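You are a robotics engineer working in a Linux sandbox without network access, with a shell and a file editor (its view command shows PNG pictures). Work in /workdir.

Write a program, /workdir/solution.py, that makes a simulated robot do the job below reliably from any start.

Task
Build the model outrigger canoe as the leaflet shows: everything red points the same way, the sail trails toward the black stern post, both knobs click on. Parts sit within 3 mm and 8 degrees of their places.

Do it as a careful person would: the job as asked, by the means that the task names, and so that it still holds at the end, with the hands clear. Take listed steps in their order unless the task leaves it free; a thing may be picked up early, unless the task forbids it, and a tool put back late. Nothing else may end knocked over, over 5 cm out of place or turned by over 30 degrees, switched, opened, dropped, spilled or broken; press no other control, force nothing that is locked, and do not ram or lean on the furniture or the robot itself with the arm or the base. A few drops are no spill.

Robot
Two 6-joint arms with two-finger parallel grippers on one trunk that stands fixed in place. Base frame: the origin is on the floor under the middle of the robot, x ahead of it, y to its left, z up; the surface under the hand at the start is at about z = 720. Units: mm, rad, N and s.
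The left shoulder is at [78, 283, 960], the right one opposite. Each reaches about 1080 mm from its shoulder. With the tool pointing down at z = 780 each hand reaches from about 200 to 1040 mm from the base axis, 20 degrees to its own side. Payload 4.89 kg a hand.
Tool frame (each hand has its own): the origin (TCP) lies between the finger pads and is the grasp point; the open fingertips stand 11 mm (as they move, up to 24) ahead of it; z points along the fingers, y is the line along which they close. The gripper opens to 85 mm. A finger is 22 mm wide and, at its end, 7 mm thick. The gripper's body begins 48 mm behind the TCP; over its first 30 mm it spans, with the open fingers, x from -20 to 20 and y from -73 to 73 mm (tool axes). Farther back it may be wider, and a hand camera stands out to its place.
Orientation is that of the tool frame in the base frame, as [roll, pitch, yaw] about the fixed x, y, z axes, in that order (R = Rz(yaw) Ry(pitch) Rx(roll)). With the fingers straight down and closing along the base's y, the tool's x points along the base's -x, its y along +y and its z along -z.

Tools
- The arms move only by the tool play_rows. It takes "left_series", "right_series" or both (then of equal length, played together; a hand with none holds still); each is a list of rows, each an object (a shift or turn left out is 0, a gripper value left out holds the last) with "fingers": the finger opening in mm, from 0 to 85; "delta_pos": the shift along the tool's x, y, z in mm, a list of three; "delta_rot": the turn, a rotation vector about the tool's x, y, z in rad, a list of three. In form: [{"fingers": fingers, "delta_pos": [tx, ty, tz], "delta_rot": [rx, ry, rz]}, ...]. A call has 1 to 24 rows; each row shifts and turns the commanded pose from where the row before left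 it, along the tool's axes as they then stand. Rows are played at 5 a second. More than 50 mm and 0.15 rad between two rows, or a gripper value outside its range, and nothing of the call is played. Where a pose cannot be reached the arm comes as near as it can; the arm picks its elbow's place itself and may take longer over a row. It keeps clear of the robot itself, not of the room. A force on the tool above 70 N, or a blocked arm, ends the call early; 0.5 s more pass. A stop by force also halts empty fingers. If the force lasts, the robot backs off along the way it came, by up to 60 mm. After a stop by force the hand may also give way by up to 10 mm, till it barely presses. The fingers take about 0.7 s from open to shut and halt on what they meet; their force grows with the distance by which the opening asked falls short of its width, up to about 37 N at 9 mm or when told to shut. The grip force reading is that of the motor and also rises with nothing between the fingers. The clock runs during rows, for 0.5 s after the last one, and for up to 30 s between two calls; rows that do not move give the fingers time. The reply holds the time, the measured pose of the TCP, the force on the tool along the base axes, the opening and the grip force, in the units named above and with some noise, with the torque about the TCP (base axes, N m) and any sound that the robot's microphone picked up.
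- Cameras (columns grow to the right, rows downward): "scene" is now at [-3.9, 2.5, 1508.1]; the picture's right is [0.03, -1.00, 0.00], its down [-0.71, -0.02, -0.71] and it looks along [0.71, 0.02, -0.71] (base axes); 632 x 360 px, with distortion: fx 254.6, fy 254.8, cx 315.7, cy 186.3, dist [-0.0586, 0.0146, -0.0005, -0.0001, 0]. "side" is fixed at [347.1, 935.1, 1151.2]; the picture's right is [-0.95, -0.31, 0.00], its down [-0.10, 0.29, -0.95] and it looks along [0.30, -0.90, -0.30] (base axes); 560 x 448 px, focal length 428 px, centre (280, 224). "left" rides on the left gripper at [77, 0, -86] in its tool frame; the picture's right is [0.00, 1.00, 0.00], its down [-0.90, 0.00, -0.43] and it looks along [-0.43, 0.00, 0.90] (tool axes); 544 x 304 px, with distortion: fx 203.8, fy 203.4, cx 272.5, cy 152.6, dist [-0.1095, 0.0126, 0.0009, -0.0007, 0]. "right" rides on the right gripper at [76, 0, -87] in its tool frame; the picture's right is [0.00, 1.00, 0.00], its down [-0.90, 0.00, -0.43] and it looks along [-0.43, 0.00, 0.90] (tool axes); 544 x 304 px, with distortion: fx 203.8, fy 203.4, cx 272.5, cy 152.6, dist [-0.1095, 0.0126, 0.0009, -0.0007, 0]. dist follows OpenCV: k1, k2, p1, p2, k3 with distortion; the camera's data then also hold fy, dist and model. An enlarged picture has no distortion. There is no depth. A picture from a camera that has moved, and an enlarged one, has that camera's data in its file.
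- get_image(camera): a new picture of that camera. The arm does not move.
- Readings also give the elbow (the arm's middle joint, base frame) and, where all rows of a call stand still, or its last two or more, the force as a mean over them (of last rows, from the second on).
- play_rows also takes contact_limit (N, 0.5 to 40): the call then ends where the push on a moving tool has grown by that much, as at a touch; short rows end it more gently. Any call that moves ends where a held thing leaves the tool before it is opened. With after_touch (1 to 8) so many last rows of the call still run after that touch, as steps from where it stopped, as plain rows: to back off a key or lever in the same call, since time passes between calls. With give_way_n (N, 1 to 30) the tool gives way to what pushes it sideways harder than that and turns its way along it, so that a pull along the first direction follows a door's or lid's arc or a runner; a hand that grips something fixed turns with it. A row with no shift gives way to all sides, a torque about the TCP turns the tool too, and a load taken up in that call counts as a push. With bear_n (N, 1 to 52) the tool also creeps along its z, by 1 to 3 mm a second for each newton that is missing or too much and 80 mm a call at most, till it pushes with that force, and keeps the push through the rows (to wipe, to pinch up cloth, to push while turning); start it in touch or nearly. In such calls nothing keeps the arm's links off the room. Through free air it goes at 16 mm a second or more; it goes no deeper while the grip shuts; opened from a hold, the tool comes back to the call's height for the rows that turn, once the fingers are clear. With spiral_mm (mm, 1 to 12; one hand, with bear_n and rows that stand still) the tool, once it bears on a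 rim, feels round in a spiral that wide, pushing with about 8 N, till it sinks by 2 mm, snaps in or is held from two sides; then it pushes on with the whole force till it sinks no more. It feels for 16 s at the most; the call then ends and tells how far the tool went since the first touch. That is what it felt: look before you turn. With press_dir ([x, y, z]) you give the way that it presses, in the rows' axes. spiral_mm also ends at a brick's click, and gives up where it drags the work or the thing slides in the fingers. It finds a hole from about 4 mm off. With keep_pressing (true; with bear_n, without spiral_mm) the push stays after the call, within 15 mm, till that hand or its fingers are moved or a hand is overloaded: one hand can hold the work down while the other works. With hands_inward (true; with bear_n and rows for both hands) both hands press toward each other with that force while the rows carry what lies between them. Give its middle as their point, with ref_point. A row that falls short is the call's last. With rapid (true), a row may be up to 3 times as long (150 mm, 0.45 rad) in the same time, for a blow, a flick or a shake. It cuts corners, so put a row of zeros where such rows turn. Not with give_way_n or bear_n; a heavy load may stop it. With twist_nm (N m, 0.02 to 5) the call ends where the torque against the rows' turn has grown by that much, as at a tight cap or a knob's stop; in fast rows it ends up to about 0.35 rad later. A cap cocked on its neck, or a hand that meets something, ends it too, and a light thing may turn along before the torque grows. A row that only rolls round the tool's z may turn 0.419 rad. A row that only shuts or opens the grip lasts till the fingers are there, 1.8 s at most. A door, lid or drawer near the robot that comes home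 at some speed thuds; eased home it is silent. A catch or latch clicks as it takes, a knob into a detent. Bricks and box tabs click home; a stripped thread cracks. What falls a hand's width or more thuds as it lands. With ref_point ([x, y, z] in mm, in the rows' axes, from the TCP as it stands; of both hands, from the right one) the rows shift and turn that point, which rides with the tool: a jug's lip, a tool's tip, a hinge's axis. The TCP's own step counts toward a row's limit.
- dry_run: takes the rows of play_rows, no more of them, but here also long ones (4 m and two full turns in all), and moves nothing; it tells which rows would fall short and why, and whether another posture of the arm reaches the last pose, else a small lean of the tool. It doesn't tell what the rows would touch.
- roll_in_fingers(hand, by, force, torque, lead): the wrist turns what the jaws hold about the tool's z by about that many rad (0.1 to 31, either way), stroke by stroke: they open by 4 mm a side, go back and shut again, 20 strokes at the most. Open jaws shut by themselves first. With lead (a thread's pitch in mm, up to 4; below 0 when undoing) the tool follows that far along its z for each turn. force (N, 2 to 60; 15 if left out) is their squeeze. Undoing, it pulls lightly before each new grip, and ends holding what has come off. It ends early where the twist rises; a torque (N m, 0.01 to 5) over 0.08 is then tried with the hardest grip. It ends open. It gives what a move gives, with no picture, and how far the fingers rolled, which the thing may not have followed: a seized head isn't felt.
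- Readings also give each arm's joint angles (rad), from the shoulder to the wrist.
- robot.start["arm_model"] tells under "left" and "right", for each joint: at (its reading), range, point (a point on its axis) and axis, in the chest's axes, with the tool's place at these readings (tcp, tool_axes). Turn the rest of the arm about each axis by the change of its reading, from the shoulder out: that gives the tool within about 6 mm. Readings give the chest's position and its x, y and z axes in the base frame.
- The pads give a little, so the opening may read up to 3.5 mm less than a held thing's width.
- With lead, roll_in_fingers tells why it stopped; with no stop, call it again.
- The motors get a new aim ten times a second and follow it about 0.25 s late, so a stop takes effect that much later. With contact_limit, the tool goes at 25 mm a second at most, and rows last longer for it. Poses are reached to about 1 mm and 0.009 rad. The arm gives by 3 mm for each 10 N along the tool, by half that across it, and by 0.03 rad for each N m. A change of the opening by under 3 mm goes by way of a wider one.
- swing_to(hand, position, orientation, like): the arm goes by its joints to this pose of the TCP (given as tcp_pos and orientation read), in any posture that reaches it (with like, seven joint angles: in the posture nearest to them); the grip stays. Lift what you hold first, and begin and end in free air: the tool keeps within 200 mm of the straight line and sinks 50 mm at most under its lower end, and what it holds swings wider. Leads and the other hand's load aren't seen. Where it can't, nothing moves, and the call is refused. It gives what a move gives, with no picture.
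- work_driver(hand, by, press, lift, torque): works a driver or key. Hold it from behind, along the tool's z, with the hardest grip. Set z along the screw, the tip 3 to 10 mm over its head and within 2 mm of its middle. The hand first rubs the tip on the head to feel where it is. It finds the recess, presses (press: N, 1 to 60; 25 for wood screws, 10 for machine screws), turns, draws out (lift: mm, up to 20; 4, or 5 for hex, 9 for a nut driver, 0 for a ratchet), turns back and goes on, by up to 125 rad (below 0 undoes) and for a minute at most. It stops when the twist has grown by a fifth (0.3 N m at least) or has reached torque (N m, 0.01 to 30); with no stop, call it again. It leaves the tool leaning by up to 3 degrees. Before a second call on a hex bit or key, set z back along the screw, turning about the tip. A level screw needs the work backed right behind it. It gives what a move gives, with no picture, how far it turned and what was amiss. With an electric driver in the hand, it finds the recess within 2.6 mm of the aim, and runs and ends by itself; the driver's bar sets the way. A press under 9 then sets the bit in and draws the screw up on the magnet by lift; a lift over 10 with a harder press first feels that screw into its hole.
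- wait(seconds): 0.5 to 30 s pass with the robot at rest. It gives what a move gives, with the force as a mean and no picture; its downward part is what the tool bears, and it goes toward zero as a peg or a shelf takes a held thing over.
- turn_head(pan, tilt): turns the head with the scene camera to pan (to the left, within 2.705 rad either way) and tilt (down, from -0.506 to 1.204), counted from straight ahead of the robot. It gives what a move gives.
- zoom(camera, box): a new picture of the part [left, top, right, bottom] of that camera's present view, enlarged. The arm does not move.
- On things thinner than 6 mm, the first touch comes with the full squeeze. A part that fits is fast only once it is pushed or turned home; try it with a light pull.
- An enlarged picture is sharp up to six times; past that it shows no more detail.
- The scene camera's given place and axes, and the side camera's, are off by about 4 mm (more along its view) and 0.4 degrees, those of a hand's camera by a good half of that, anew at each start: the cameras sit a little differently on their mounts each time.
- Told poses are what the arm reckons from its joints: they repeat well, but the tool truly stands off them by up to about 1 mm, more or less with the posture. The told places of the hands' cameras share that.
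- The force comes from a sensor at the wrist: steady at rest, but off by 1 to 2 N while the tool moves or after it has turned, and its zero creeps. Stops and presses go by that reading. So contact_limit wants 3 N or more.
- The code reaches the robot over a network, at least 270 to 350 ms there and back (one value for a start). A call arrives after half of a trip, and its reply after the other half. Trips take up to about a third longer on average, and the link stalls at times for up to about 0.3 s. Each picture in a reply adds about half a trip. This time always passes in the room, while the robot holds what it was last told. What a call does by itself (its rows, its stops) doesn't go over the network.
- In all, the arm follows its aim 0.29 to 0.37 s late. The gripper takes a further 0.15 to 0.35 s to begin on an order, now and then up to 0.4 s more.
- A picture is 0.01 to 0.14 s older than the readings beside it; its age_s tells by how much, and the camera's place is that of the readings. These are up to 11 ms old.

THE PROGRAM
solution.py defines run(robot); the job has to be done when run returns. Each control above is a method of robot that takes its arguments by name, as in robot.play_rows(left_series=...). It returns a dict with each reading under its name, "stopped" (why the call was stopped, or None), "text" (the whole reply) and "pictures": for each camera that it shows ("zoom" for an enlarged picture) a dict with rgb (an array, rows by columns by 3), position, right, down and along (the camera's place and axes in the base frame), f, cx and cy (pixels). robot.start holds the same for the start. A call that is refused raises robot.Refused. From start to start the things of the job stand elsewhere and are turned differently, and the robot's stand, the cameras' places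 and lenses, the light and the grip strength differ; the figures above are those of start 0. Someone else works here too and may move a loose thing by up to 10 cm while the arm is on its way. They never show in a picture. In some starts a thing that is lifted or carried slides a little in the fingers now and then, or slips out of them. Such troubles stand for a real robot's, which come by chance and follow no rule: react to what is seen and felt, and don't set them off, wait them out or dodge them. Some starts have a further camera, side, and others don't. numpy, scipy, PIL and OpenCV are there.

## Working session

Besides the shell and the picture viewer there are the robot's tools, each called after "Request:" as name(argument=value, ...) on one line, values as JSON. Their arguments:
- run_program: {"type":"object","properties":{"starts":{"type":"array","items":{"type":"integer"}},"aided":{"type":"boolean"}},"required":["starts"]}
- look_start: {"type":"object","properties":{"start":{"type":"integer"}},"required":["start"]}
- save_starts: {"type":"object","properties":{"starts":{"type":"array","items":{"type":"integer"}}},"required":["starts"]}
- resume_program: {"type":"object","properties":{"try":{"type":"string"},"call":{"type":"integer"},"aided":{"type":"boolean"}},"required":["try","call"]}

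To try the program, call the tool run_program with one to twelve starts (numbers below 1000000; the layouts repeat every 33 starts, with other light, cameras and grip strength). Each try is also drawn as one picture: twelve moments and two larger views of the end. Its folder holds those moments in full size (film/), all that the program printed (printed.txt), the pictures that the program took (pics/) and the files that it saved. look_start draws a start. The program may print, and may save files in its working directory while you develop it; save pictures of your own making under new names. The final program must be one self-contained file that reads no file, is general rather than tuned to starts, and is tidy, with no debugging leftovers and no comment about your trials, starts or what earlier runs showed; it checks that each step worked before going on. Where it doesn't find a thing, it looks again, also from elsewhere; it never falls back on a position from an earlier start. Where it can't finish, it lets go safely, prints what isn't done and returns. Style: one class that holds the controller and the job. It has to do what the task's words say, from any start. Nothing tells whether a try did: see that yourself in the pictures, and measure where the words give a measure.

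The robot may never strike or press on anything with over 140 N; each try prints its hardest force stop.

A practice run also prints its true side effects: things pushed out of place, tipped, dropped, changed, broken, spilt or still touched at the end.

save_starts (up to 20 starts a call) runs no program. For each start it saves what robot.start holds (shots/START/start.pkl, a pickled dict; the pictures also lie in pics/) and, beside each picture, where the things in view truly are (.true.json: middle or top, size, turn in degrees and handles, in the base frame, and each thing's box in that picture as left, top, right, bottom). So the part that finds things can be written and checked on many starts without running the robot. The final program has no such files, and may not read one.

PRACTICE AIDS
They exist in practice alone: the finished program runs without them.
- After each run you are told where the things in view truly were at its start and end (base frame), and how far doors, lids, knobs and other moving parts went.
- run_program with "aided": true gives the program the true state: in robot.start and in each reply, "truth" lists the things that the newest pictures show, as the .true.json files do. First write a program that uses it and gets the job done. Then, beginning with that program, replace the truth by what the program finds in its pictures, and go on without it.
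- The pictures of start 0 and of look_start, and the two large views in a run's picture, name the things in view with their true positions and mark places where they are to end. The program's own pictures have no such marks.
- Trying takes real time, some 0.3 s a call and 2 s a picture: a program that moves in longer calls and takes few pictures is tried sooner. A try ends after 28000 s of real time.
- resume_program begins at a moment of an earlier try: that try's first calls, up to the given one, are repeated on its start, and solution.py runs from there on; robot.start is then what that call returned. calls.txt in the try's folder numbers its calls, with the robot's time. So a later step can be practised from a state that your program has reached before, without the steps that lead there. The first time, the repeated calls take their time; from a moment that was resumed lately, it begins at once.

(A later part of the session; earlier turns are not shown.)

```bash
cd /workdir && cat src/21_find.py
```

```text
    @staticmethod
    def told_pose(picture):
        return axes_frame(picture["position"], np.array(picture["down"]), np.array(picture["along"]))

    def look(self, camera, points, margin=1.15, detail=2.8):
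        """An enlarged view from this camera that takes in these points, at up to detail pixels a mm."""
        lens = self.lenses[camera]
        pose = self.tool(camera) @ self.mount[camera] if camera in SIDE else self.told_pose(lens) @ self.trim
        local = apply(inv(pose), points)
        flat = np.clip(local[:, :2] / np.maximum(local[:, 2:], 10), (-1.2, -0.8), (1.2, 0.8))
        (k1, k2), square = lens.get("dist", (0, 0))[:2], (flat ** 2).sum(1, keepdims=True)
        pixels = flat * (1 + k1 * square + k2 * square ** 2) * lens["f"] + (lens["cx"], lens["cy"])
        size = np.array(lens["rgb"].shape[1::-1])
        share = max(*np.ptp(pixels, axis=0) / size * margin, lens["f"] / norm(local.mean(0)) / detail)
        half = size / 2 * np.clip(share, 1 / 6, 0.85)
        middle = np.clip((pixels.min(0) + pixels.max(0)) / 2, half, size - half)
        reply = self.robot.zoom(camera=camera, box=np.r_[middle - half, middle + half].round(1).tolist())
        view = self.make_view(reply["pictures"]["zoom"], pose)
        for hand in SIDE:
            if hand == camera or norm(self.tool(hand)[:3, 3] - pose[:3, 3]) < 300:
                view.blinds.append((finger_shape(self.opening(hand)), self.tool(hand)))
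        return view

    def calibrate(self, hand):
        """Finds how the hand's camera truly sits, from its view of the fingers."""
        self.travel(hand, axes_frame((470, 220 * SIDE[hand], self.table + 270), Y, np.array([-0.2, 0, -1])))
        for width in (80, 60, 70):
            self.set_fingers(hand, width)
            fingers, tool = finger_shape(self.opening(hand)), self.tool(hand)
            view = self.look(hand, apply(tool, corners_of(fingers[:2])), 1.05, 6)
            view.blinds = []
            found = self.fit([view], fingers[:2], tool, [2.5] * 3 + [0.003] * 3, [(fingers[2:], tool)], view.pose)
            if found.support > 0.6:
                self.mount[hand] = inv(found.pose) @ view.pose
                return
        raise RuntimeError(f"the {hand} camera does not show the fingers")

    # ------------------------------------------------------------ finding things

    def votes(self, view):
        """How much each pixel looks pale, red, brown and dark, against the table around it."""
        if view.votes is None:
            distance = norm(self.on_level(view, view.size / 2, self.table)[0] - view.pose[:3, 3])
            shrink = np.clip(distance / view.f / 4, 0.03, 0.6)
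            small = cv2.resize(view.tint, None, fx=shrink, fy=shrink, interpolation=cv2.INTER_AREA)
            light = small[small[..., 0] >= np.percentile(small[..., 0], 80) - 1.5]
            usual = np.r_[np.median(light[:, 0]), np.percentile(light[:, 1:], 35, axis=0)]
            plain = (abs(small - usual)[..., 1:] < (0.45, 0.25)).all(2) & (small[..., 0] > usual[0] - 1.1)
            nearest = ndimage.distance_transform_edt(~plain, return_distances=False, return_indices=True)
            gain = np.array([40, 120, 120], np.float32)
            ground = np.clip(small[tuple(nearest)] * gain + 128, 0, 255).astype(np.uint8)
            ground = cv2.medianBlur(np.pad(ground, ((12, 12), (12, 12), (0, 0)), "symmetric"), 25)[12:-12, 12:-12]
            ground = cv2.resize((ground - np.float32(127.5)) / gain, tuple(view.size))
            ground[..., 0] = np.maximum(ground[..., 0], usual[0] - 0.3)
            light, yellow, red = cv2.split(cv2.GaussianBlur(view.tint - ground, (0, 0), 0.8))

            def ramp(value, low, high):
                return np.clip((value - low) / (high - low), 0, 1)

            ruddy, scarlet = ramp(red - 0.3 * yellow, 0.12, 0.22), ramp(red - 0.4 * yellow, 0.62, 0.85)
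            pale = ramp(yellow, 0.09, 0.22) * (1 - ruddy)
            view.votes = cv2.merge([pale, scarlet, ruddy - scarlet, ramp(-light, 0.6, 1.2) * (1 - ruddy - pale)])
        return view.votes

    def cover(self, view, shape, pose):
        """Pixels spread over a shape as this view shows it, their depths and colours, and its area."""
        drawn = self.project(view, apply(pose, corners_of(shape)))
        pixels = np.stack(np.meshgrid(*np.linspace(drawn.min(0), drawn.max(0), 40).T), 2).reshape(-1, 2)
        depth, colour, _ = self.trace(view, pixels, [(shape, pose)])
        own = colour != TABLE
        area = np.prod(np.ptp(drawn, axis=0) / 39 / view.f) * (depth[own] ** 2).sum()
        return pixels[own], depth[own], colour[own], area

    def propose(self, view, shape, pose, turns, place, known=False):
        """Turns and slides a shape over a place, to where the colours suit it; (merit, pose), best first."""
        votes = self.votes(view)
        if view.known is not known:
            view.known = known
            view.merits = 1.2 * votes + 0.6 * votes[..., :3].sum(2, keepdims=True) + 0.3 * votes[..., 3:] - 0.8
            view.merits[known] = view.merits[[0, -1]] = view.merits[:, [0, -1]] = -0.05
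        pixels, depth, colour, area = self.cover(view, shape, pose)
        few = self.random.permutation(len(pixels))[:int(700 / np.sqrt(len(turns) + 8))]
        points = view.pose[:3, 3] + self.rays(view, pixels[few]) * depth[few, None]
        pivot, layers = frame(apply(pose, middle_of(shape))), np.minimum(colour[few], DARK) - 1
        target, results = self.project(view, place), [(0.0, pose)]
        for turn in turns if len(few) else ():
            change = pivot @ frame(turn=Z * turn) @ inv(pivot)
            turned = apply(change, points)
            drawn = self.project(view, turned)
            columns, rows = (np.clip(along + (aim + 0.5 - along[:, None]), 0, size - 1).astype(int)
                             for along, aim, size in zip(drawn.T, target, view.size))
            merits = view.merits[rows, columns, layers].mean(1)
            anchor = turned[merits.argmax()]
            shift = self.on_level(view, target, anchor[2])[0] - anchor
            results.append((merits.max() * area, frame(shift) @ change @ pose))
        return sorted(results, key=lambda result: -result[0])

    def check(self, view, shape, pose, spread, others, pivot=None):
        """Fits a shape, and adds how much of it is in sight and how well edges and colours agree."""
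        found = self.fit([view], shape, pose, spread, others, pivot)
        found.seen, found.belief = 0.0, 0.0
        pixels, depth, colour, _ = self.cover(view, shape, found.pose)
        shown = (((pixels > 0) & (pixels < view.size - 1)).all(1)
                 & (self.trace(view, pixels, [*others, *view.blinds])[0] > depth - 1))
        if found.count and shown.any():
            column, row = np.rint(pixels[shown]).astype(int).T
            votes, colour = self.votes(view)[row, column], colour[shown]
            agreement = min(1.0, 0.3 + 1.4 * votes[np.arange(len(votes)), np.minimum(colour, DARK) - 1].mean())
            if (colour == RED).sum() > 3:
                agreement *= min(1.0, 0.5 + 1.5 * votes[colour == RED, 1:3].sum(1).mean())
            agreement *= max(0.5, 1 - 4 * (votes[:, 1] * (colour == PALE)).mean())
            found.seen, found.belief = shown.mean(), found.support * agreement
        return found

    def check_lying(self, view, kind, pose, others):
        """Checks a part on its support; the float also end for end."""
        middle = frame(apply(pose, middle_of(kind.shape)))
        fits = [self.check(view, kind.shape, middle @ spin @ inv(middle) @ pose, (2.5, 2.5, 0.3, 0.008, 0.008, 0.05), others)
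                for spin in spins(2 if kind.name == "float" else 1)]
        return max(fits, key=lambda found: found.belief)

    def is_vacant(self, kind, pose):
        """Whether nothing known stands where this part would."""
        balls = part_balls(kind.name)
        cores = apply(pose, np.r_[balls[:, :3], [middle_of(kind.shape)]])[:, None]
        inside = gap_to_bodies(cores, [2], self.bodies(), np.ones(len(cores))) < 0
        return inside.mean() < 0.35 and not inside[-1]

    def ground_under(self, point):
        """The height of the table, stand or block under a point."""
        for name, slab in (("hull", HULL[1]), ("block", BLOCK[0])):
            if name in self.fixtures:
                local = apply(inv(self.fixtures[name]), point)[:2]
                if (local > slab.low[:2]).all() and (local < slab.high[:2]).all():
                    return self.table + slab.high[2]
        return self.table

    def blobs(self, view, mask, least):
        """The thickest places of the patches in a mask that cover over least mm2, largest first."""
        count, labels, stats, _ = cv2.connectedComponentsWithStats(mask.astype(np.uint8))
        thickness = cv2.distanceTransform(np.pad(mask, 1).astype(np.uint8), cv2.DIST_L2, 3)[1:-1, 1:-1]
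        cores = np.reshape(ndimage.maximum_position(thickness, labels, range(count)), (-1, 2))[1:, ::-1]
        places = self.on_level(view, cores, self.table + 12)
        areas = stats[1:, 4] * (norm(places - view.pose[:3, 3], axis=1) / view.f) ** 2
        return [places[i] for i in np.argsort(-areas) if areas[i] > least]

    def explained(self, view):
        """The pixels that show a known thing or lie outside the work area."""
        rows, columns = np.mgrid[1:view.size[1]:3, 1:view.size[0]:3]
        pixels = np.c_[columns.ravel(), rows.ravel()].astype(float)
        colour = self.trace(view, pixels, self.bodies() + self.keep_out() + view.blinds)[1]
        spots = apply(inv(self.fixtures["hull"]), self.on_level(view, pixels, self.table))[:, :2]
        outside = ((spots < WORK_AREA[0]) | (spots > WORK_AREA[1])).any(1)
        mask = (outside | (colour != TABLE)).reshape(rows.shape).astype(np.uint8)
        bare = (~outside & (colour == DARK)).reshape(rows.shape).astype(np.uint8)
        return [cv2.resize(layer, tuple(view.size)) for layer in (mask - bare, mask)]

    def discover(self, view, names):
        """Adds parts of these kinds for the coloured patches that nothing known accounts for."""
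        votes, tried, masks = self.votes(view), [], None
        scale = view.f / norm(self.on_level(view, view.size / 2, self.table)[0] - view.pose[:3, 3])
        brush = np.ones((2 * int(1.5 * scale) + 3,) * 2, np.uint8)
        coloured, dark = (cv2.morphologyEx((layer > 0.5).astype(np.uint8), cv2.MORPH_OPEN, brush[1:-1, 1:-1]) > 0
                          for layer in (votes[..., :3].sum(2), votes[..., 3] * ("stern post" in names)))
        for _ in range(14):
            masks = masks or [cv2.dilate(mask, brush) > 0 for mask in self.explained(view)]
            places = [place for place in self.blobs(view, (coloured & ~masks[0]) | (dark & ~masks[1]), 50)
                      if all(norm(place - other) > 8 for other in tried)]
            if not places:
                return
            tried.append(places[0])
            part = self.identify(view, names, places[0], masks[0] | (dark & masks[1]))
            if part:
                self.loose.append(part)
                masks = None

    def identify(self, view, names, place, known):
        """The part of one of these kinds that lies at a place, if any fits."""
        ground, guesses = frame((*place[:2], self.ground_under(place))), []
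        for kind in (KINDS[name] for name in names):
            count = 24 + int(np.ptp(corners_of(kind.shape), axis=0).max() / 6)
            for number, rest in enumerate(kind.rests):
                turns = headings(kind, rest, count)
                likely = 1 if number < kind.usual else 0.8
                for _, pose in self.propose(view, kind.shape, ground @ rest, turns, place, known)[:min(len(turns), 3)]:
                    merit, pose = self.propose(view, kind.shape, pose, np.array([-2, 0, 2]) / count, place, known)[0]
                    guesses.append((merit * likely, kind, pose))
        guesses.sort(key=lambda guess: -guess[0])
        best, part, tried = 0, None, []
        for merit, kind, pose in guesses:
            if merit > max(0.6 * guesses[0][0], 40) and tried.count(kind.name) < 3:
                tried.append(kind.name)
                found = self.check_lying(view, kind, pose, self.bodies())
                if found.belief > max(0.45, best / merit) and found.seen > 0.6 and self.is_vacant(kind, found.pose):
                    best = found.belief * merit
                    part = SimpleNamespace(kind=kind, pose=found.pose, belief=found.belief * found.seen)
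        return part

    def missing(self):
        """The kinds of which fewer parts are known for sure than the kit has."""
        sure = [part for part in self.loose if part.belief > SURE]
        known = [part.kind.name for part in (*sure, *self.built.values(), self.held) if part]
        return [name for name, kind in KINDS.items() if known.count(name) < kind.count]

    def forget(self, part):
        self.loose = [other for other in self.loose if other is not part]

    def observe(self, view, target=None):
        """Brings what is known about the things in this view up to date; of a target more is asked."""
        for name, pose in list(self.fixtures.items()):
            if name != "hull":
                found = self.fit([view], FIXTURES[name], pose, (3, 3, 0.1, 1e-3, 1e-3, 0.01), self.bodies(name))
                if found.support > 0.5 and found.count > 120:
                    self.fixtures[name] = found.pose
        doubtful = []
        for part in sorted(self.loose, key=lambda part: part.belief):
            found = self.check_lying(view, part.kind, part.pose, self.bodies(part))
            if found.seen > 0.45 and found.belief > 0.36:
                faded = part is target and found.belief < 0.7 * part.belief
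                part.pose, part.belief = found.pose, max(part.belief, found.belief * found.seen)
                if found.seen > 0.75 and (faded or part.belief < SURE + 0.05):
                    self.forget(part)
                    doubtful.append(part)
            elif found.seen > 0.45 and (part is target or found.belief < 0.3):
                self.forget(part)
        for name, place in IN_BLOCK:
            if "block" in self.fixtures and name in self.missing():
                found = self.check_lying(view, KINDS[name], self.fixtures["block"] @ place, self.bodies())
                if found.seen > 0.6 and found.belief > 0.36 and self.is_vacant(KINDS[name], frame(Z * 6) @ found.pose):
                    self.loose.append(SimpleNamespace(kind=KINDS[name], pose=found.pose, belief=found.belief + 0.1))
        built = [part.kind.name for part in self.built.values()]
        alike = [name for name in ("float", "boom", "seat", "strut", "knob", "prow board")
                 if built.count(name) < KINDS[name].count]
        self.discover(view, sorted({*alike, *self.missing()}))
        self.loose += [part for part in doubtful if self.is_vacant(part.kind, frame(Z * 3) @ part.pose)]

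    def find_fixture(self, view, name, shape, places, turns):
        """Looks for a large thing over these places; tells whether it was found."""
        guesses = []
        for place in places:
            pose = frame((*place[:2], self.table)) @ frame(-middle_of(shape) * (1, 1, 0))
            for _, pose in self.propose(view, shape, pose, turns, place)[:3]:
                for _ in range(2):
                    merit, pose = self.propose(view, shape, pose, (-0.06, 0, 0.06), place)[0]
                guesses.append((merit, pose))
        fits = [self.check(view, shape, pose, (7, 7, 0.1, 1e-3, 1e-3, 0.06), self.bodies(name))
                for _, pose in sorted(guesses, key=lambda guess: -guess[0])[:3]]
        best = max(fits, key=lambda found: found.belief * found.seen, default=None)
        if best is None or best.belief < 0.35:
            return False
        self.move_fixture(name, best.pose)
        return True

    def sweep_fixture(self, view, name, spots):
        """Looks for a large thing by its edges alone, around these spots beside the hull."""
        fits = [self.fit([view], FIXTURES[name], self.fixtures["hull"] @ frame((x, y, 0)),
                         (14, 14, 0.1, 1e-3, 1e-3, 0.04), self.bodies(name)) for x, y in spots]
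        self.fixtures[name] = max(fits, key=lambda found: found.support).pose

    def move_fixture(self, name, pose):
        if name == "hull":
            for part in self.built.values():
                part.pose = pose @ inv(self.fixtures[name]) @ part.pose
        self.fixtures[name] = pose

    def overview(self):
        """Finds the hull, the parts block, the leaflet and the rack with the head's camera."""
        for hand in SIDE:
            self.park(hand)
        all_round = np.arange(36) * np.pi / 18
        for pan in (0.0, 0.3, -0.3):
            self.state = self.robot.turn_head(pan=pan, tilt=0.8)
            self.lenses["scene"] = self.robot.get_image(camera="scene")["pictures"]["scene"]
            field = [(600, 600, self.table), (600, -650, self.table), (1100, 0, self.table + 250)]
            view = self.look("scene", apply(frame(turn=Z * pan), field), 1.0)
            votes = self.votes(view)
            brush = np.ones((7, 7), np.uint8)
            brown, dark = ([place for place in self.blobs(
                view, cv2.morphologyEx((layer > 0.5).astype(np.uint8), cv2.MORPH_OPEN, brush), 1500)
                if 400 < place[0] < 1200] for layer in (votes[..., 1] + votes[..., 2], votes[..., 1:].sum(2)))
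            if self.find_fixture(view, "hull", HULL, brown[:4], all_round):
                break
        else:
            raise RuntimeError("the hull is not to be seen")
        hull = self.fixtures["hull"]
        upright = [solid(piece.colour, apply(place, piece.points)) for name, place in IN_BLOCK[:3]
                   if name in self.missing() for piece in SHAPES[name]]
        beside = [place for place in dark if norm(place - hull[:3, 3]) > 180]
        self.find_fixture(view, "block", BLOCK + upright, beside[:5] + [apply(hull, (-320, -40, 0))], all_round)
        off_bow = [place for place in beside if apply(inv(hull), place)[0] > 0][:3]
        if not self.find_fixture(view, "rack", RACK, off_bow, turn_of(hull)[2] + np.linspace(-0.3, 0.3, 5)):
            self.sweep_fixture(view, "rack", product((465, 515, 565), (-95, -45, 5)))
        self.sweep_fixture(view, "leaflet", product((-50, 0, 50), (90, 135, 180)))

    def look_round(self):
        self.overview()
        self.survey()

    def survey(self):
        """Looks the whole table over with the head's camera."""
        for ys, x in product(((-130, 400), (-400, -60)), (-280, 30, 340)):
            corners = list(product((x - 260, x + 260), ys, [0]))
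            self.observe(self.look("scene", apply(self.fixtures["hull"], corners), 1.0))

    def peer(self, point, distance, without=None, earlier=()):
        """Brings a hand's camera to a clear view of a point, unlike the earlier views; tells which hand."""
        ways = [(0, 0), *product((0.25, 0.5, 0.75, 1.0), np.arange(12) * np.pi / 6)]
        slants = np.array([slant for slant, _ in ways])
        outward = np.array([(np.sin(s) * np.cos(a), np.sin(s) * np.sin(a), np.cos(s)) for s, a in ways])
        steps = np.arange(30, distance, 8)
        open_view = gap_to_bodies(point + outward[:, None] * steps[:, None], np.ones(len(steps)),
                                  self.bodies(without), np.full(len(ways), float(ROOMY)))
        cameras = np.array([axes_frame(point + way * distance * far, Y, -way) @ spin @ frame(turn=X * -0.12)
                            for way in outward for far in (1, 1.4) for spin in spins(12)])
        alike = sum(outward @ unit(view.pose[:3, 3] - point) > 0.8 for view in earlier)
        demerits = (np.repeat(4 * slants + 0.5 * (ROOMY - open_view) + 10 * alike, 24)
                    + np.tile(np.repeat((0, 2), 12), len(ways)))
        choices = []
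        for hand in SIDE:
            tools = cameras @ inv(self.mount[hand])
            joints, good = joints_for(hand, tools)
            good[good] = self.room(hand, joints[good], self.load_balls(hand)) >= ROOMY
            effort = 0.6 * norm((joints - self.joints(hand)) * JOINT_COST, axis=1)
            effort += norm(point - arm_root(hand)) / 50 + self.random.uniform(0, 0.5, len(tools))
            choices += [(demerits[i] + effort[i], hand, tools[i]) for i in np.flatnonzero(good)]
        if not choices:
            raise RuntimeError("no camera can be brought to look there")
        _, hand, tool = min(choices, key=lambda choice: choice[0])
        self.park(OTHER[hand])
        self.travel(hand, tool)
        return hand

    def inspect(self, point, radius):
        """Takes a close look at the table around a point."""
        hand = self.peer(point, 110 + radius)
        self.observe(self.look(hand, [point + radius * spin[:3, 0] for spin in spins(12)], 1.0))

    def measure_hull(self):
        """Measures the hull from close by, and corrects the head's camera and its findings by that."""
        for _ in range(3):
            rough = self.fixtures["hull"]
            hand = self.peer(apply(rough, (0, -45, DECK)), 230)
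            view = self.look(hand, apply(rough, corners_of(HULL)), 1.05)
            found = self.check(view, HULL, rough, (8, 8, 0.1, 1e-4, 1e-4, 0.02), self.bodies("hull"))
            if found.belief > 0.4:
                break
        else:
            raise RuntimeError("the hull cannot be measured")
        change, head = found.pose @ inv(rough), self.told_pose(self.lenses["scene"])
        self.trim = inv(head) @ change @ head @ self.trim
        self.fixtures = {name: change @ pose for name, pose in self.fixtures.items()}
        for part in self.loose:
            part.pose = change @ part.pose

    def measure_table(self, hand):
        """Finds the table's height by a light touch of the fingertips at a free spot."""
        tip = fingertip(0) - 0.7
        tool = axes_frame(self.free_spots()[0] + Z * tip, Y, -Z)
        self.set_fingers(hand, 0)
        self.travel(hand, frame(Z * 60) @ tool)
        self.glide(hand, frame(Z * 12) @ tool)
        if not self.feel(hand, frame(Z * -15) @ tool, 1.0, 4):
            raise RuntimeError("the table is not where it is seen")
        rise = self.tool(hand)[2, 3] - tip - self.table
        self.table += rise
        self.fixtures = {name: frame(Z * rise) @ pose for name, pose in self.fixtures.items()}
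        for part in self.loose:
            part.pose = frame(Z * rise) @ part.pose
        self.glide(hand, frame(Z * 60) @ tool)

    def search(self, name):
        """Looks for a part with the hands' cameras, first where the head's camera cannot see."""
        spots = apply(self.fixtures["hull"], list(product(*map(range, *WORK_AREA, (30, 30)), [8])))
        eye = np.array(self.lenses["scene"]["position"])
        sight = spots[:, None] + unit(eye - spots)[:, None] * np.arange(0, 380, 8)[:, None]
        hidden = gap_to_bodies(sight, np.full(sight.shape[1], 8), self.bodies(), np.ones(len(spots))) < 0
        taken = gap_to_bodies(sight[:, :1], [7], [(LEAFLET, self.fixtures["leaflet"])], np.ones(len(spots))) < 0
        promise = np.where(hidden, 1.0, 0.03) * ~taken
        promise[[self.ground_under(spot) > self.table for spot in spots]] *= 0.2
        for part in self.loose:
            if part.belief <= SURE:
                promise[norm(spots - part.pose[:3, 3], axis=1) < 90] += 4 if part.kind.name == name else 1
        near = cdist(spots, spots) < 110
        while name in self.missing() and (near @ promise).max() > 0.25:
            best = (near @ promise * ~taken).argmax()
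            promise[near[best]] = 0
            try:
                self.inspect(spots[best], 130)
            except RuntimeError as trouble:
                print(f"while looking for the {name}: {trouble}")
```

```bash
cd /workdir && cat src/30_job.py
```

```text
    # ------------------------------------------------------------ planning

    def place_of(self, number):
        return self.fixtures["hull"] @ frame(STEPS[number][1])

    def awkwardness(self, hand, part, poses, grips, widths, rise, turn=0):
        """How awkward each grip is on the part at each of these poses, and the tool's pose for it.

        The hand must also be free to come and go along its fingers, and to rise with the part.
        A turn swings it about the vertical through its fingertips.
        """
        same = part.kind.same
        tools = np.array(poses)[:, None, None] @ (same @ grips[:, None] @ frame(Z * 20))
        tools[..., :3] = frame(turn=Z * turn) @ tools[..., :3]
        tools[..., 3] -= 20 * tools[..., 2]
        flat, openings = tools.reshape(-1, 4, 4), np.tile(np.repeat(widths, len(same)), len(poses))
        tilt = np.arccos(np.clip(-flat[:, 2, 2], -1, 1))
        gaps, strain = np.where(tilt < QUARTER + 0.05, ROOMY, -1.0), np.zeros(len(flat))
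        bodies = self.bodies(part) + self.keep_out()
        for (back, up), width in product(((0, 0), (BACK_OFF, 0), (0, rise), (BACK_OFF / 2, 0), (0, rise / 2)),
                                         set(widths)):
            live = np.flatnonzero((gaps > 0) & (openings == width))
            joints, good = joints_for(hand, frame(Z * up) @ flat[live] @ frame(-Z * back))
            gaps[live[~good]], live, joints = -1, live[good], joints[good]
            if len(live):
                margins = np.minimum(joints - JOINT_LOW, JOINT_HIGH - joints)
                strain[live] = np.maximum(strain[live], np.exp(-margins / 0.15).sum(1)
                                          + 0.03 * norm(joints - self.joints(hand), axis=1))
                centres, radii = self.arm_balls(hand, joints, hand_balls(opening_for(width)))
                low = (centres[..., 2] - radii).min(1) < self.table - 0.1
                gaps[live] = gap_to_bodies(centres, radii, bodies, np.where(low, -ROOMY, gaps[live]))
        costs = np.where(gaps > 0, tilt + tilt ** 2 + 3 * strain + 4 * np.exp(-abs(gaps) / 4), np.inf)
        costs = costs.reshape(tools.shape[:3])
        return costs.min(2), np.take_along_axis(tools, costs.argmin(2)[..., None, None, None], 2)[:, :, 0]

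    def free_spots(self, without=None):
        """Spots on the table in front of the stand, the roomiest first."""
        spots = apply(self.fixtures["hull"], list(product((0, -80, 80, -160, 160), (-270, -330), [0])))
        room = sum(gap_to_bodies(spots[:, None], [reach], self.bodies(without), np.full(len(spots), 99.0))
                   for reach in (30, 55, 80))
        return spots[np.argsort(-room, kind="stable")]

    def stages(self, part):
        """Poses in which a part could be set down on a free spot."""
        kind, balls = part.kind, part_balls(part.kind.name)
        poses = np.array([frame(spot, Z * turn) @ rest for spot in self.free_spots(part)[:3:2]
                          for rest in kind.rests for turn in headings(kind, rest, 8)])
        gaps = gap_to_bodies(carried(poses, balls), balls[:, 3] + 20, self.bodies(part), np.ones(len(poses)))
        return poses[gaps >= min(gaps.max(), 0)]

    def placing_costs(self, hand, part, number, poses):
        """How awkward it is to build a part in with each of its grips; a poor hold weighs heavily here."""
        grips, rise = grips_of(part.kind.name), part.kind.depth + HOVER
        costs = self.awkwardness(hand, part, [self.place_of(number)], poses, grips.widths, rise)[0][0]
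        return costs + 1.5 * grips.demerits + grips.demerits ** 2

    def best_stage(self, hand, part, number, poses, widths, costs):
        """Where, and with which of these grips, to set a part down so that it can be built in from there."""
        stages, grips = self.stages(part), grips_of(part.kind.name)
        onward = np.full(len(stages), 3.0 * DETOUR)
        for taker in SIDE:
            put = self.placing_costs(taker, part, number, grips.poses)
            best = np.argsort(put)[:40]
            take = self.awkwardness(taker, part, stages, grips.poses[best], grips.widths[best], LIFT)[0]
            onward = np.minimum(onward, (take + put[best]).min(1))
        total, tools = self.awkwardness(hand, part, stages, poses, widths, LIFT)
        total += costs + onward[:, None]
        stage, index = np.unravel_index(total.argmin(), total.shape)
        return SimpleNamespace(cost=total.min(), index=index, pose=stages[stage], tool=tools[stage, index])

    def best_meeting(self, hand, part, number, poses, widths, costs):
        """Where, and with which of these grips, to offer a part to the other hand, and how that takes it."""
        taker, grips = OTHER[hand], grips_of(part.kind.name)
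        put = np.where(grips.plain, 0, 1) + self.placing_costs(taker, part, number, grips.poses)
        takes = np.argsort(put)[:40]
        middle = apply(self.fixtures["hull"], (0, -270, 110 + np.ptp(corners_of(part.kind.shape)[:, 2]) / 2))
        meetings = np.array([frame(middle * (1, 0, 1), X * roll) @ frame(turn=turn) @ frame(-middle_of(part.kind.shape))
                             for roll in (0, 0.39, 0.79, -0.39) for turn in Rotation.create_group("O").as_rotvec()])
        lone = SimpleNamespace(kind=SimpleNamespace(same=np.eye(4)[None]))
        give, offers = self.awkwardness(hand, lone, meetings, poses, widths, 0)
        take, reaches = self.awkwardness(taker, lone, meetings, grips.poses[takes], grips.widths[takes], 0)
        gaps = np.zeros((len(poses), len(takes)))
        for (i, j), _ in np.ndenumerate(gaps):
            own, other = hand_balls(opening_for(widths[i])), hand_balls(opening_for(grips.widths[takes[j]]))
            gaps[i, j] = gap_to_balls(carried(poses[[i]], own), own[:, 3],
                                      apply(grips.poses[takes[j]], other[:, :3]), other[:, 3])[0]
        wrists = [SIDE[hand] * (tools[..., 1, 3] - TOOL_LENGTH * tools[..., 1, 2]) for tools in (offers, reaches)]
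        total = ((give / 2 + costs)[:, :, None] + (take / 2 + put[takes])[:, None] + 12 * np.exp(-abs(gaps) / 8)
                 + np.where((gaps > 5) & (wrists[0][:, :, None] - wrists[1][:, None] > 200), 0, np.inf))
        meeting, index, j = np.unravel_index(total.argmin(), total.shape)
        return SimpleNamespace(cost=total.min(), index=index, tool=offers[meeting, index],
                               grip=grips.poses[takes[j]], width=grips.widths[takes[j]])

    def takes(self, hand, part, skews):
        """For each grip on a lying part: its awkwardness, the tool's pose, the resulting grip and the span.

        With a skew (turn, lean, nod) the open fingers stand askew to the part, and straighten it as they shut.
        """
        grips, balls, options = grips_of(part.kind.name), part_balls(part.kind.name), []
        for turn, lean, nod in skews:
            spans = grips.widths / np.cos(turn) + 22 * np.tan(abs(turn)) + 8 * abs(lean)
            tips = grips.poses @ [frame(Z * (20 - abs(lean) * (width / 2 + 12) - abs(nod) * 11), Y * nod)
                                  for width in grips.widths]
            poses = tips @ frame(turn=X * lean) @ frame(Z * -20)
            (costs,), (tools,) = self.awkwardness(hand, part, [part.pose], poses, spans, LIFT, turn)
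            if lean:
                swung = gap_to_bodies(carried(tools @ inv(poses), balls), balls[:, 3] - 6, self.bodies(part),
                                      np.ones(len(tools)))
                good = (swung > 0) & (spans < 75) & (grips.widths * abs(lean) < 5)
                good &= clears(part.kind.name, inv(part.pose) @ tools, spans)
                costs += np.where(good, DETOUR + 10 * abs(turn) + 20 * abs(lean), np.inf)
            options.append((costs, tools, tips @ frame(Z * -20), spans))
        best = np.argmin([option[0] for option in options], axis=0)
        return [np.array(column)[best, np.arange(len(best))] for column in zip(*options)]

    def routes(self, part, number):
        """Ways to pick a part up for a step, each with what is to be done with it next.

        Only if no plain way is good is it handed over, set down, or gripped askew.
        """
        grips, routes = grips_of(part.kind.name), []
        changes = ((None, None), (self.hand_over, self.best_meeting), (self.set_down, self.best_stage))
        for askew in (0, 0.5, 1, 1, 1, 1):
            skews = self.random.uniform(-askew, askew, (40 if askew else 1, 3)) * (0.6, 0.27, 0.09)
            takes = {hand: self.takes(hand, part, skews) for hand in SIDE}
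            for change, planner in changes:
                for hand, (costs, tools, poses, spans) in takes.items():
                    best = np.argsort(costs + grips.demerits)[:30]
                    if not np.isfinite(costs[best[0]]):
                        continue
                    if change:
                        plan = planner(hand, part, number, poses[best], grips.widths[best],
                                       (costs + grips.demerits)[best])
                        index, cost = best[plan.index], plan.cost + DETOUR
                    else:
                        total = costs + self.placing_costs(hand, part, number, poses)
                        index, cost = total.argmin(), total.min()
                    if np.isfinite(cost):
                        routes.append(SimpleNamespace(
                            cost=cost, part=part, hand=hand, change=change, tool=tools[index], grip=poses[index],
                            width=grips.widths[index], opening=opening_for(spans[index])))
                if any(route.cost < DETOUR + (15 if change else 4) for route in routes):
                    return routes
            if routes and askew:
                break
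        return routes

    # ------------------------------------------------------------ handling

    def candidates(self, name):
        """The parts of a kind that are best seen, as many as are still to be built."""
        wanted = KINDS[name].count - sum(part.kind.name == name for part in self.built.values())
        return sorted((part for part in self.loose if part.kind.name == name), key=lambda part: -part.belief)[:wanted]

    def find(self, name):
        """Makes sure that a part of this kind is known, looking ever more thoroughly."""
        for look in (self.look_round, lambda: self.search(name)):
            if not any(part.belief > SURE for part in self.candidates(name)):
                look()
        if not self.candidates(name):
            raise RuntimeError(f"no {name} is to be seen")

    def approach(self, number):
        """Brings a hand before a part for this step, and makes sure that it still lies there."""
        name = STEPS[number][0]
        for _ in range(6):
            self.find(name)
            routes = [route for part in self.candidates(name) for route in self.routes(part, number)]
            if not routes:
                self.inspect(apply(self.candidates(name)[0].pose, middle_of(SHAPES[name])), 100)
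                raise RuntimeError(f"no grip reaches the {name}")
            route = min(routes, key=lambda route: route.cost + 20 * (route.part.belief <= SURE))
            hand, before = route.hand, route.part.pose
            self.park(OTHER[hand])
            if abs(self.opening(hand) - route.opening) > 1.5:
                self.set_fingers(hand, route.opening)
            self.travel(hand, route.tool @ frame(-Z * BACK_OFF))
            around = apply(route.tool, [40 * spin[:3, 0] + 20 * Z for spin in spins(8)])
            self.observe(self.look(hand, np.r_[apply(before, corners_of(SHAPES[name])), around]), route.part)
            if any(part is route.part for part in self.loose):
                route.tool = route.part.pose @ inv(before) @ route.tool
                if norm(turn_of(inv(before) @ route.part.pose)) < 0.3 and self.is_clear(route):
                    return route
            elif not any(norm((part.pose - before)[:3, 3]) < 130 for part in self.candidates(name)):
                self.inspect(before[:3, 3], 150)
        raise RuntimeError(f"the {name} does not stay in its place")

    def is_clear(self, route):
        balls = hand_balls(route.opening)
        tools = np.array([route.tool @ frame(-Z * back) for back in (0, BACK_OFF / 2)])
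        return gap_to_bodies(carried(tools, balls), balls[:, 3], self.bodies(route.part), np.ones(2)).min() > -1

    def is_firm(self, hold):
        return -4 < self.opening(hold.hand) - hold.width < 2.5

    def holding(self):
        if not self.is_firm(self.held):
            raise RuntimeError(f"the {self.held.kind.name} has slipped")

    def grasp(self, hand, kind, tool, grip, width):
        """Moves in along the fingers and shuts them; gives the hold if the part is between them."""
        self.glide(hand, tool @ frame(-Z * (BACK_OFF - 8)))
        if not self.feel(hand, tool, 4, 8):
            opening = self.opening(hand)
            self.set_fingers(hand, max(width - SQUEEZE, 0))
            miss = inv(tool) @ self.tool(hand)
            hold = SimpleNamespace(hand=hand, kind=kind, width=width,
                                   grip=grip @ frame(miss[:3, 3] * (1, 0, 1), turn_of(miss) * Y))
            if self.is_firm(hold):
                return hold
            self.set_fingers(hand, min(opening, 85))
        self.glide(hand, tool @ frame(-Z * BACK_OFF), 8)
        raise RuntimeError(f"the fingers did not get hold of the {kind.name}")

    def pick(self, route):
        self.forget(route.part)
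        self.held = self.grasp(route.hand, route.part.kind, route.tool, route.grip, route.width)
        if self.feel(route.hand, frame(Z * 22) @ route.tool, 5, 9):
            self.release()
            raise RuntimeError(f"the {route.part.kind.name} does not come free")
        self.glide(route.hand, frame(Z * LIFT) @ route.tool)
        self.holding()

    def held_pose(self):
        return self.tool(self.held.hand) @ inv(self.held.grip)

    def measure_grip(self, view):
        """Finds how the part sits between the fingers; it takes clear signs to believe in a slide or a spin."""
        held, tool, pose = self.held, self.tool(self.held.hand), self.held_pose()
        pinch = apply(tool, Z * (fingertip(held.width) - 5))
        seen_from = axes_frame(pinch, tool[:3, 1], pinch - view.pose[:3, 3])
        upright = frame(pinch - pose[:3, 3]) @ pose
        stayed, *shifted = (self.fit([view], held.kind.shape, pose, spread, self.bodies(), pivot) for spread, pivot in (
            ((0.9, 0.3, 0.3, 0.006, 0.012, 0.01), seen_from), ((3.5, 0.5, 1.2, 0.02, 0.12, 0.06), seen_from),
            ((0.6, 0.6, 0.6, 0.01, 0.01, 0.15), upright)))
        found = max((stayed, *shifted), key=lambda found: found.support + 0.14 * (found is stayed))
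        if found.support > 0.25:
            held.grip = inv(found.pose) @ tool
        return found

    def release(self, next_hold=None):
        hand, width = self.held.hand, self.held.width
        self.set_fingers(hand, min(max(opening_for(width) - 2, self.opening(hand) + 5), 85))
        self.held = next_hold
        self.glide(hand, self.aim[hand] @ frame(-Z * BACK_OFF), 8)

    def lay_aside(self):
        """Lowers whatever is between the fingers to a free spot, however it hangs, and lets go."""
        hand, tool = self.held.hand, self.tool(self.held.hand)
        lowest = apply(self.held_pose(), corners_of(self.held.kind.shape))[:, 2].min()
        tool = frame(self.free_spots()[0] - (*tool[:2, 3], lowest)) @ tool
        self.travel(hand, frame(Z * 60) @ tool)
        self.feel(hand, frame(Z * -20) @ tool, 2, 4)
        self.release()

    def set_down(self, number):
        """Lays the held part on the table, if possible so that the next grip for its step will be easy."""
        held = self.held
        stage = self.best_stage(held.hand, held, number, held.grip[None], [held.width], 0)
        if not (np.isfinite(stage.cost) and self.is_firm(held)):
            return self.lay_aside()
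        self.travel(held.hand, frame(Z * LIFT) @ stage.tool)
        self.holding()
        self.feel(held.hand, frame(Z * -1) @ stage.tool, 2, 4)
        self.loose.append(SimpleNamespace(kind=held.kind, pose=stage.pose, belief=0.7))
        self.release()

    def hand_over(self, number):
        """Passes the held part to the other hand, in a grip that can build it in."""
        held, taker = self.held, OTHER[self.held.hand]
        meeting = self.best_meeting(held.hand, held, number, held.grip[None], [held.width], 0)
        if not np.isfinite(meeting.cost):
            raise RuntimeError(f"the {held.kind.name} cannot be handed over")
        self.travel(held.hand, meeting.tool)
        self.set_fingers(taker, opening_for(meeting.width))
        self.travel(taker, self.held_pose() @ meeting.grip @ frame(-Z * BACK_OFF))
        self.holding()
        self.measure_grip(self.look(taker, apply(self.held_pose(), corners_of(held.kind.shape)), 1.4))
        hold = self.grasp(taker, held.kind, self.held_pose() @ meeting.grip, meeting.grip, meeting.width)
        self.release(hold)
        self.park(held.hand)

    def view_joint(self, hand, number, pose):
        """A view of a step's place and of its part, which is at this pose."""
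        corners, place = corners_of(SHAPES[STEPS[number][0]]), self.place_of(number)
        near = self.tool(hand)[:3, 3]
        points = near + np.clip(np.r_[apply(pose, corners), apply(place, corners)] - near, -95, 95)
        return self.look(hand, np.r_[points, apply(place, [45 * spin[:3, 0] for spin in spins(8)])], 1.2)

    def measure_place(self, view, number):
        """Where this view shows a step's place to be."""
        hull = self.fixtures["hull"]
        canoe = HULL + [solid(piece.colour, apply(inv(hull) @ part.pose, piece.points))
                        for step, part in self.built.items() if step != number for piece in part.kind.shape]
        part = (SHAPES[STEPS[number][0]], self.held_pose() if self.held else self.built[number].pose)
        stayed, moved = (self.fit([view], canoe, hull, (play, play, 0.5, 1e-4, 1e-4, 0.004 * play), [part],
                                  frame(self.place_of(number)[:3, 3])) for play in (1, 6))
        found = moved if moved.support > stayed.support + 0.08 else stayed
        self.last = found
        if found.support < 0.3:
            raise RuntimeError("the canoe is not where it was")
        self.move_fixture("hull", axes_frame((*found.pose[:2, 3], self.table), found.pose[:3, 1], Z))
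        return found.pose @ frame(STEPS[number][1])

    @staticmethod
    def is_home(view, pose, place):
        """Whether a part is at its place, allowing for how poorly a view tells distance."""
        miss, ray = (pose - place)[:3, 3], unit((place - view.pose)[:3, 3])
        return norm(np.cross(miss, ray)) < 1.9 and abs(miss @ ray) < 5 and norm(turn_of(inv(place) @ pose)) < 0.09

    @staticmethod
    def next_try(home, misses):
        """The sideways shift from home that is likeliest to go in, given where it did not."""
        offsets = np.array(list(product(np.arange(-4.5, 4.6, 0.3), np.arange(-3, 3.1, 0.3))))
        chance = np.exp(-norm(offsets / (0.8, 0.5), axis=1))
        shifts = offsets @ axes_frame((0, 0, 0), home[:3, 1], -Z)[:3, :2].T
        for miss in misses:
            chance[norm((home[:3, 3] + shifts - miss)[:, :2], axis=1) < 1] *= 0.05
        return shifts[((cdist(shifts, shifts) < 0.85) @ chance).argmax()]

    def peck(self, number):
        """Lowers the held part, lifting and shifting it a little each time that it meets a rim.

        It is pushed only so hard that it does not slide in the fingers.
        """
        held, hand, kind, misses = self.held, self.held.hand, self.held.kind, []
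        limit = float(np.clip(0.24 * self.state[hand + "_gripper_force"], 4, 10))
        while len(misses) < 14:
            self.holding()
            view = self.view_joint(hand, number, self.held_pose())
            place = self.measure_place(view, number)
            self.measure_grip(view)
            self.trace_peck(place)
            rise = (self.held_pose() - place)[2, 3]
            if misses:
                if self.has_snapped() or any(self.is_home(view, self.held_pose(), frame(Z * proud) @ place)
                                             for proud in (0, 3 * (kind.name == "knob"))):
                    return
                if kind.name not in ("float", "boom", "seat") and -6 < rise - kind.depth < 10:
                    ray = (self.held_pose() - view.pose)[:3, 3]
                    on_rim = frame(0.7 * ray / ray[2] * (kind.depth - 0.7 - rise)) @ self.held_pose()
                    held.grip = inv(on_rim) @ self.tool(hand)
                if self.feel(hand, frame(Z * (4 + max(kind.depth - rise, 0))) @ self.aim[hand], 3, 7):
                    self.loose.append(SimpleNamespace(kind=kind, pose=self.held_pose(), belief=0.7))
                    self.release()
                    raise RuntimeError(f"the {kind.name} is jammed")
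            home = place @ held.grip
            home = frame(self.next_try(home, misses)) @ home
            self.glide(hand, frame(Z * (kind.depth + 3.5)) @ home, 5)
            if not self.feel(hand, frame(Z * -8) @ home, 0.6 + limit / 10, limit):
                self.glide(hand, frame(Z * (self.tool(hand) - home)[2, 3]) @ home)
            misses.append(self.tool(hand)[:3, 3])
        raise RuntimeError(f"the {kind.name} does not go home")

    def has_snapped(self):
        return self.heard.rfind("snap") > self.heard.rfind("pop")

    def click_on(self, hand, number):
        """Presses on a knob with the lowest point of the shut fingers until it snaps."""
        tool, top = self.aim[hand], apply(self.place_of(number), Z * 17)
        tip = (-np.clip(30 * tool[2, 0], -8, 8), 0, fingertip(0))
        press = frame(top - apply(tool, tip)) @ tool
        self.set_fingers(hand, 0)
        for force in (18, 30):
            if not self.has_snapped():
                self.glide(hand, frame(Z * 7) @ press)
                self.feel(hand, frame(Z * -0.7 * force) @ press, 2, force)
        self.glide(hand, frame(Z * 10) @ press)
        self.glide(hand, tool)
        self.set_fingers(hand, 27)
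        if not self.has_snapped():
            raise RuntimeError("the knob does not click on")

    def insert(self, number):
        held, hand, kind = self.held, self.held.hand, self.held.kind
        costs, tools = self.awkwardness(hand, held, [self.place_of(number)], held.grip[None], [held.width],
                                        kind.depth + HOVER)
        turn = inv(self.place_of(number)) @ tools[0, 0] @ inv(held.grip)
        if not np.isfinite(costs[0, 0]):
            raise RuntimeError(f"the {kind.name} cannot be put in with this grip")
        self.travel(hand, frame(Z * (kind.depth + HOVER)) @ tools[0, 0])
        self.holding()
        self.feel(hand, frame(Z * (kind.depth + 10)) @ tools[0, 0], 5, 8)
        held.grip = grip = turn @ held.grip
        self.heard = ""
        self.peck(number)
        self.built[number] = SimpleNamespace(
            kind=kind, pose=self.place_of(number) @ (SAG if kind.name == "sail" else np.eye(4)), belief=0.7)
        self.release()
        if kind.name == "knob" and not self.has_snapped():
            self.click_on(hand, number)
        felt_home = norm((held.grip - grip)[:3, 3]) < 3
        self.verify(number, self.view_joint(hand, number, self.built[number].pose), 1 if felt_home else 2)

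    def is_built(self, view, number):
        """Whether this view shows the step's part in its place."""
        part, place = self.built[number], self.measure_place(view, number)
        place = place @ inv(self.place_of(number)) @ part.pose
        found = self.check(view, part.kind.shape, place, (1, 1, 1, 0.02, 0.02, 0.03), self.bodies(part), place)
        self.trace_verify(view, number, found, place)
        return found.belief > 0.3 and found.seen > 0.5 and self.is_home(view, found.pose, place)

    def verify(self, number, view, needed):
        """Checks that so many of up to three views show a part in its place; if not, it counts as loose again."""
        part, views = self.built[number], [view]
        corners = apply(part.pose, corners_of(part.kind.shape))
        while (needed := needed - self.is_built(views[-1], number)) and len(views) < 3:
            hand = self.peer(apply(part.pose, middle_of(part.kind.shape)), 130 + 0.7 * np.ptp(corners, axis=0).max(),
                             part, views)
            views.append(self.look(hand, np.r_[corners + 35, corners - 35], 1.0))
        if needed:
            del self.built[number]
            found = self.fit(views, part.kind.shape, part.pose, (4, 4, 6, 0.07, 0.07, 0.15), self.bodies(), part.pose)
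            if found.support > 0.45:
                self.loose.append(SimpleNamespace(kind=part.kind, pose=found.pose, belief=0.7))
            raise RuntimeError(f"the {part.kind.name} is not in its place")

    # ------------------------------------------------------------ the job

    def prepare(self):
        self.look_round()
        for hand in SIDE:
            self.calibrate(hand)
        self.park("left")
        self.measure_table("right")
        self.measure_hull()
        for name in self.missing():
            self.search(name)

    def build(self, number):
        for _ in range(4):
            if not self.held:
                route = self.approach(number)
                self.pick(route)
                if route.change:
                    route.change(number)
            if self.held:
                return self.insert(number)
        raise RuntimeError(f"no grip on the {STEPS[number][0]} will do")

    def recover(self, number):
        """Frees the hands after a step went wrong, and looks where things have got to."""
        if number in self.built:
            self.loose.append(self.built.pop(number))
        if self.held:
            hand = self.held.hand
            if self.opening(hand) < max(self.held.width - SQUEEZE, 0) + 1.5:
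                self.held = None
            self.park(OTHER[hand])
            self.feel(hand, frame(Z * 40) @ self.aim[hand], 5, 9)
        self.look_round()
        if self.held:
            self.set_down(number)

    def succeeds(self, action, *arguments):
        """Tries something, and reports a mishap instead of passing it on."""
        try:
            action(*arguments)
        except (RuntimeError, self.robot.Refused) as trouble:
            print(trouble)
            self.trace_trouble(trouble)
            return False
        return True

    def complete(self, number):
        """Does one step of the leaflet, starting afresh after a mishap; tells whether it got done."""
        for _ in range(TRIES):
            if self.succeeds(self.build, number):
                return True
            self.succeeds(self.recover, number)
        return False

    def let_go(self):
        """Lowers what is held straight down until it rests on something, and opens the fingers."""
        hand = self.held.hand
        self.feel(hand, frame(Z * (self.table - self.aim[hand][2, 3])) @ self.aim[hand], 3, 4)
        self.release()

    def work(self):
        ready = any(self.succeeds(self.prepare) for _ in range(3))
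        done = ready and all(map(self.complete, range(len(STEPS))))
        for action in (self.lay_aside, self.let_go):
            if self.held:
                self.succeeds(action)
        for hand in 2 * list(SIDE):
            self.succeeds(self.park, hand)
        left = ", ".join(name for number, (name, _) in enumerate(STEPS) if number not in self.built)
        print("the canoe is built" if done else f"not built in: {left}")


def run(robot):
    CanoeBuilder(robot).work()
```

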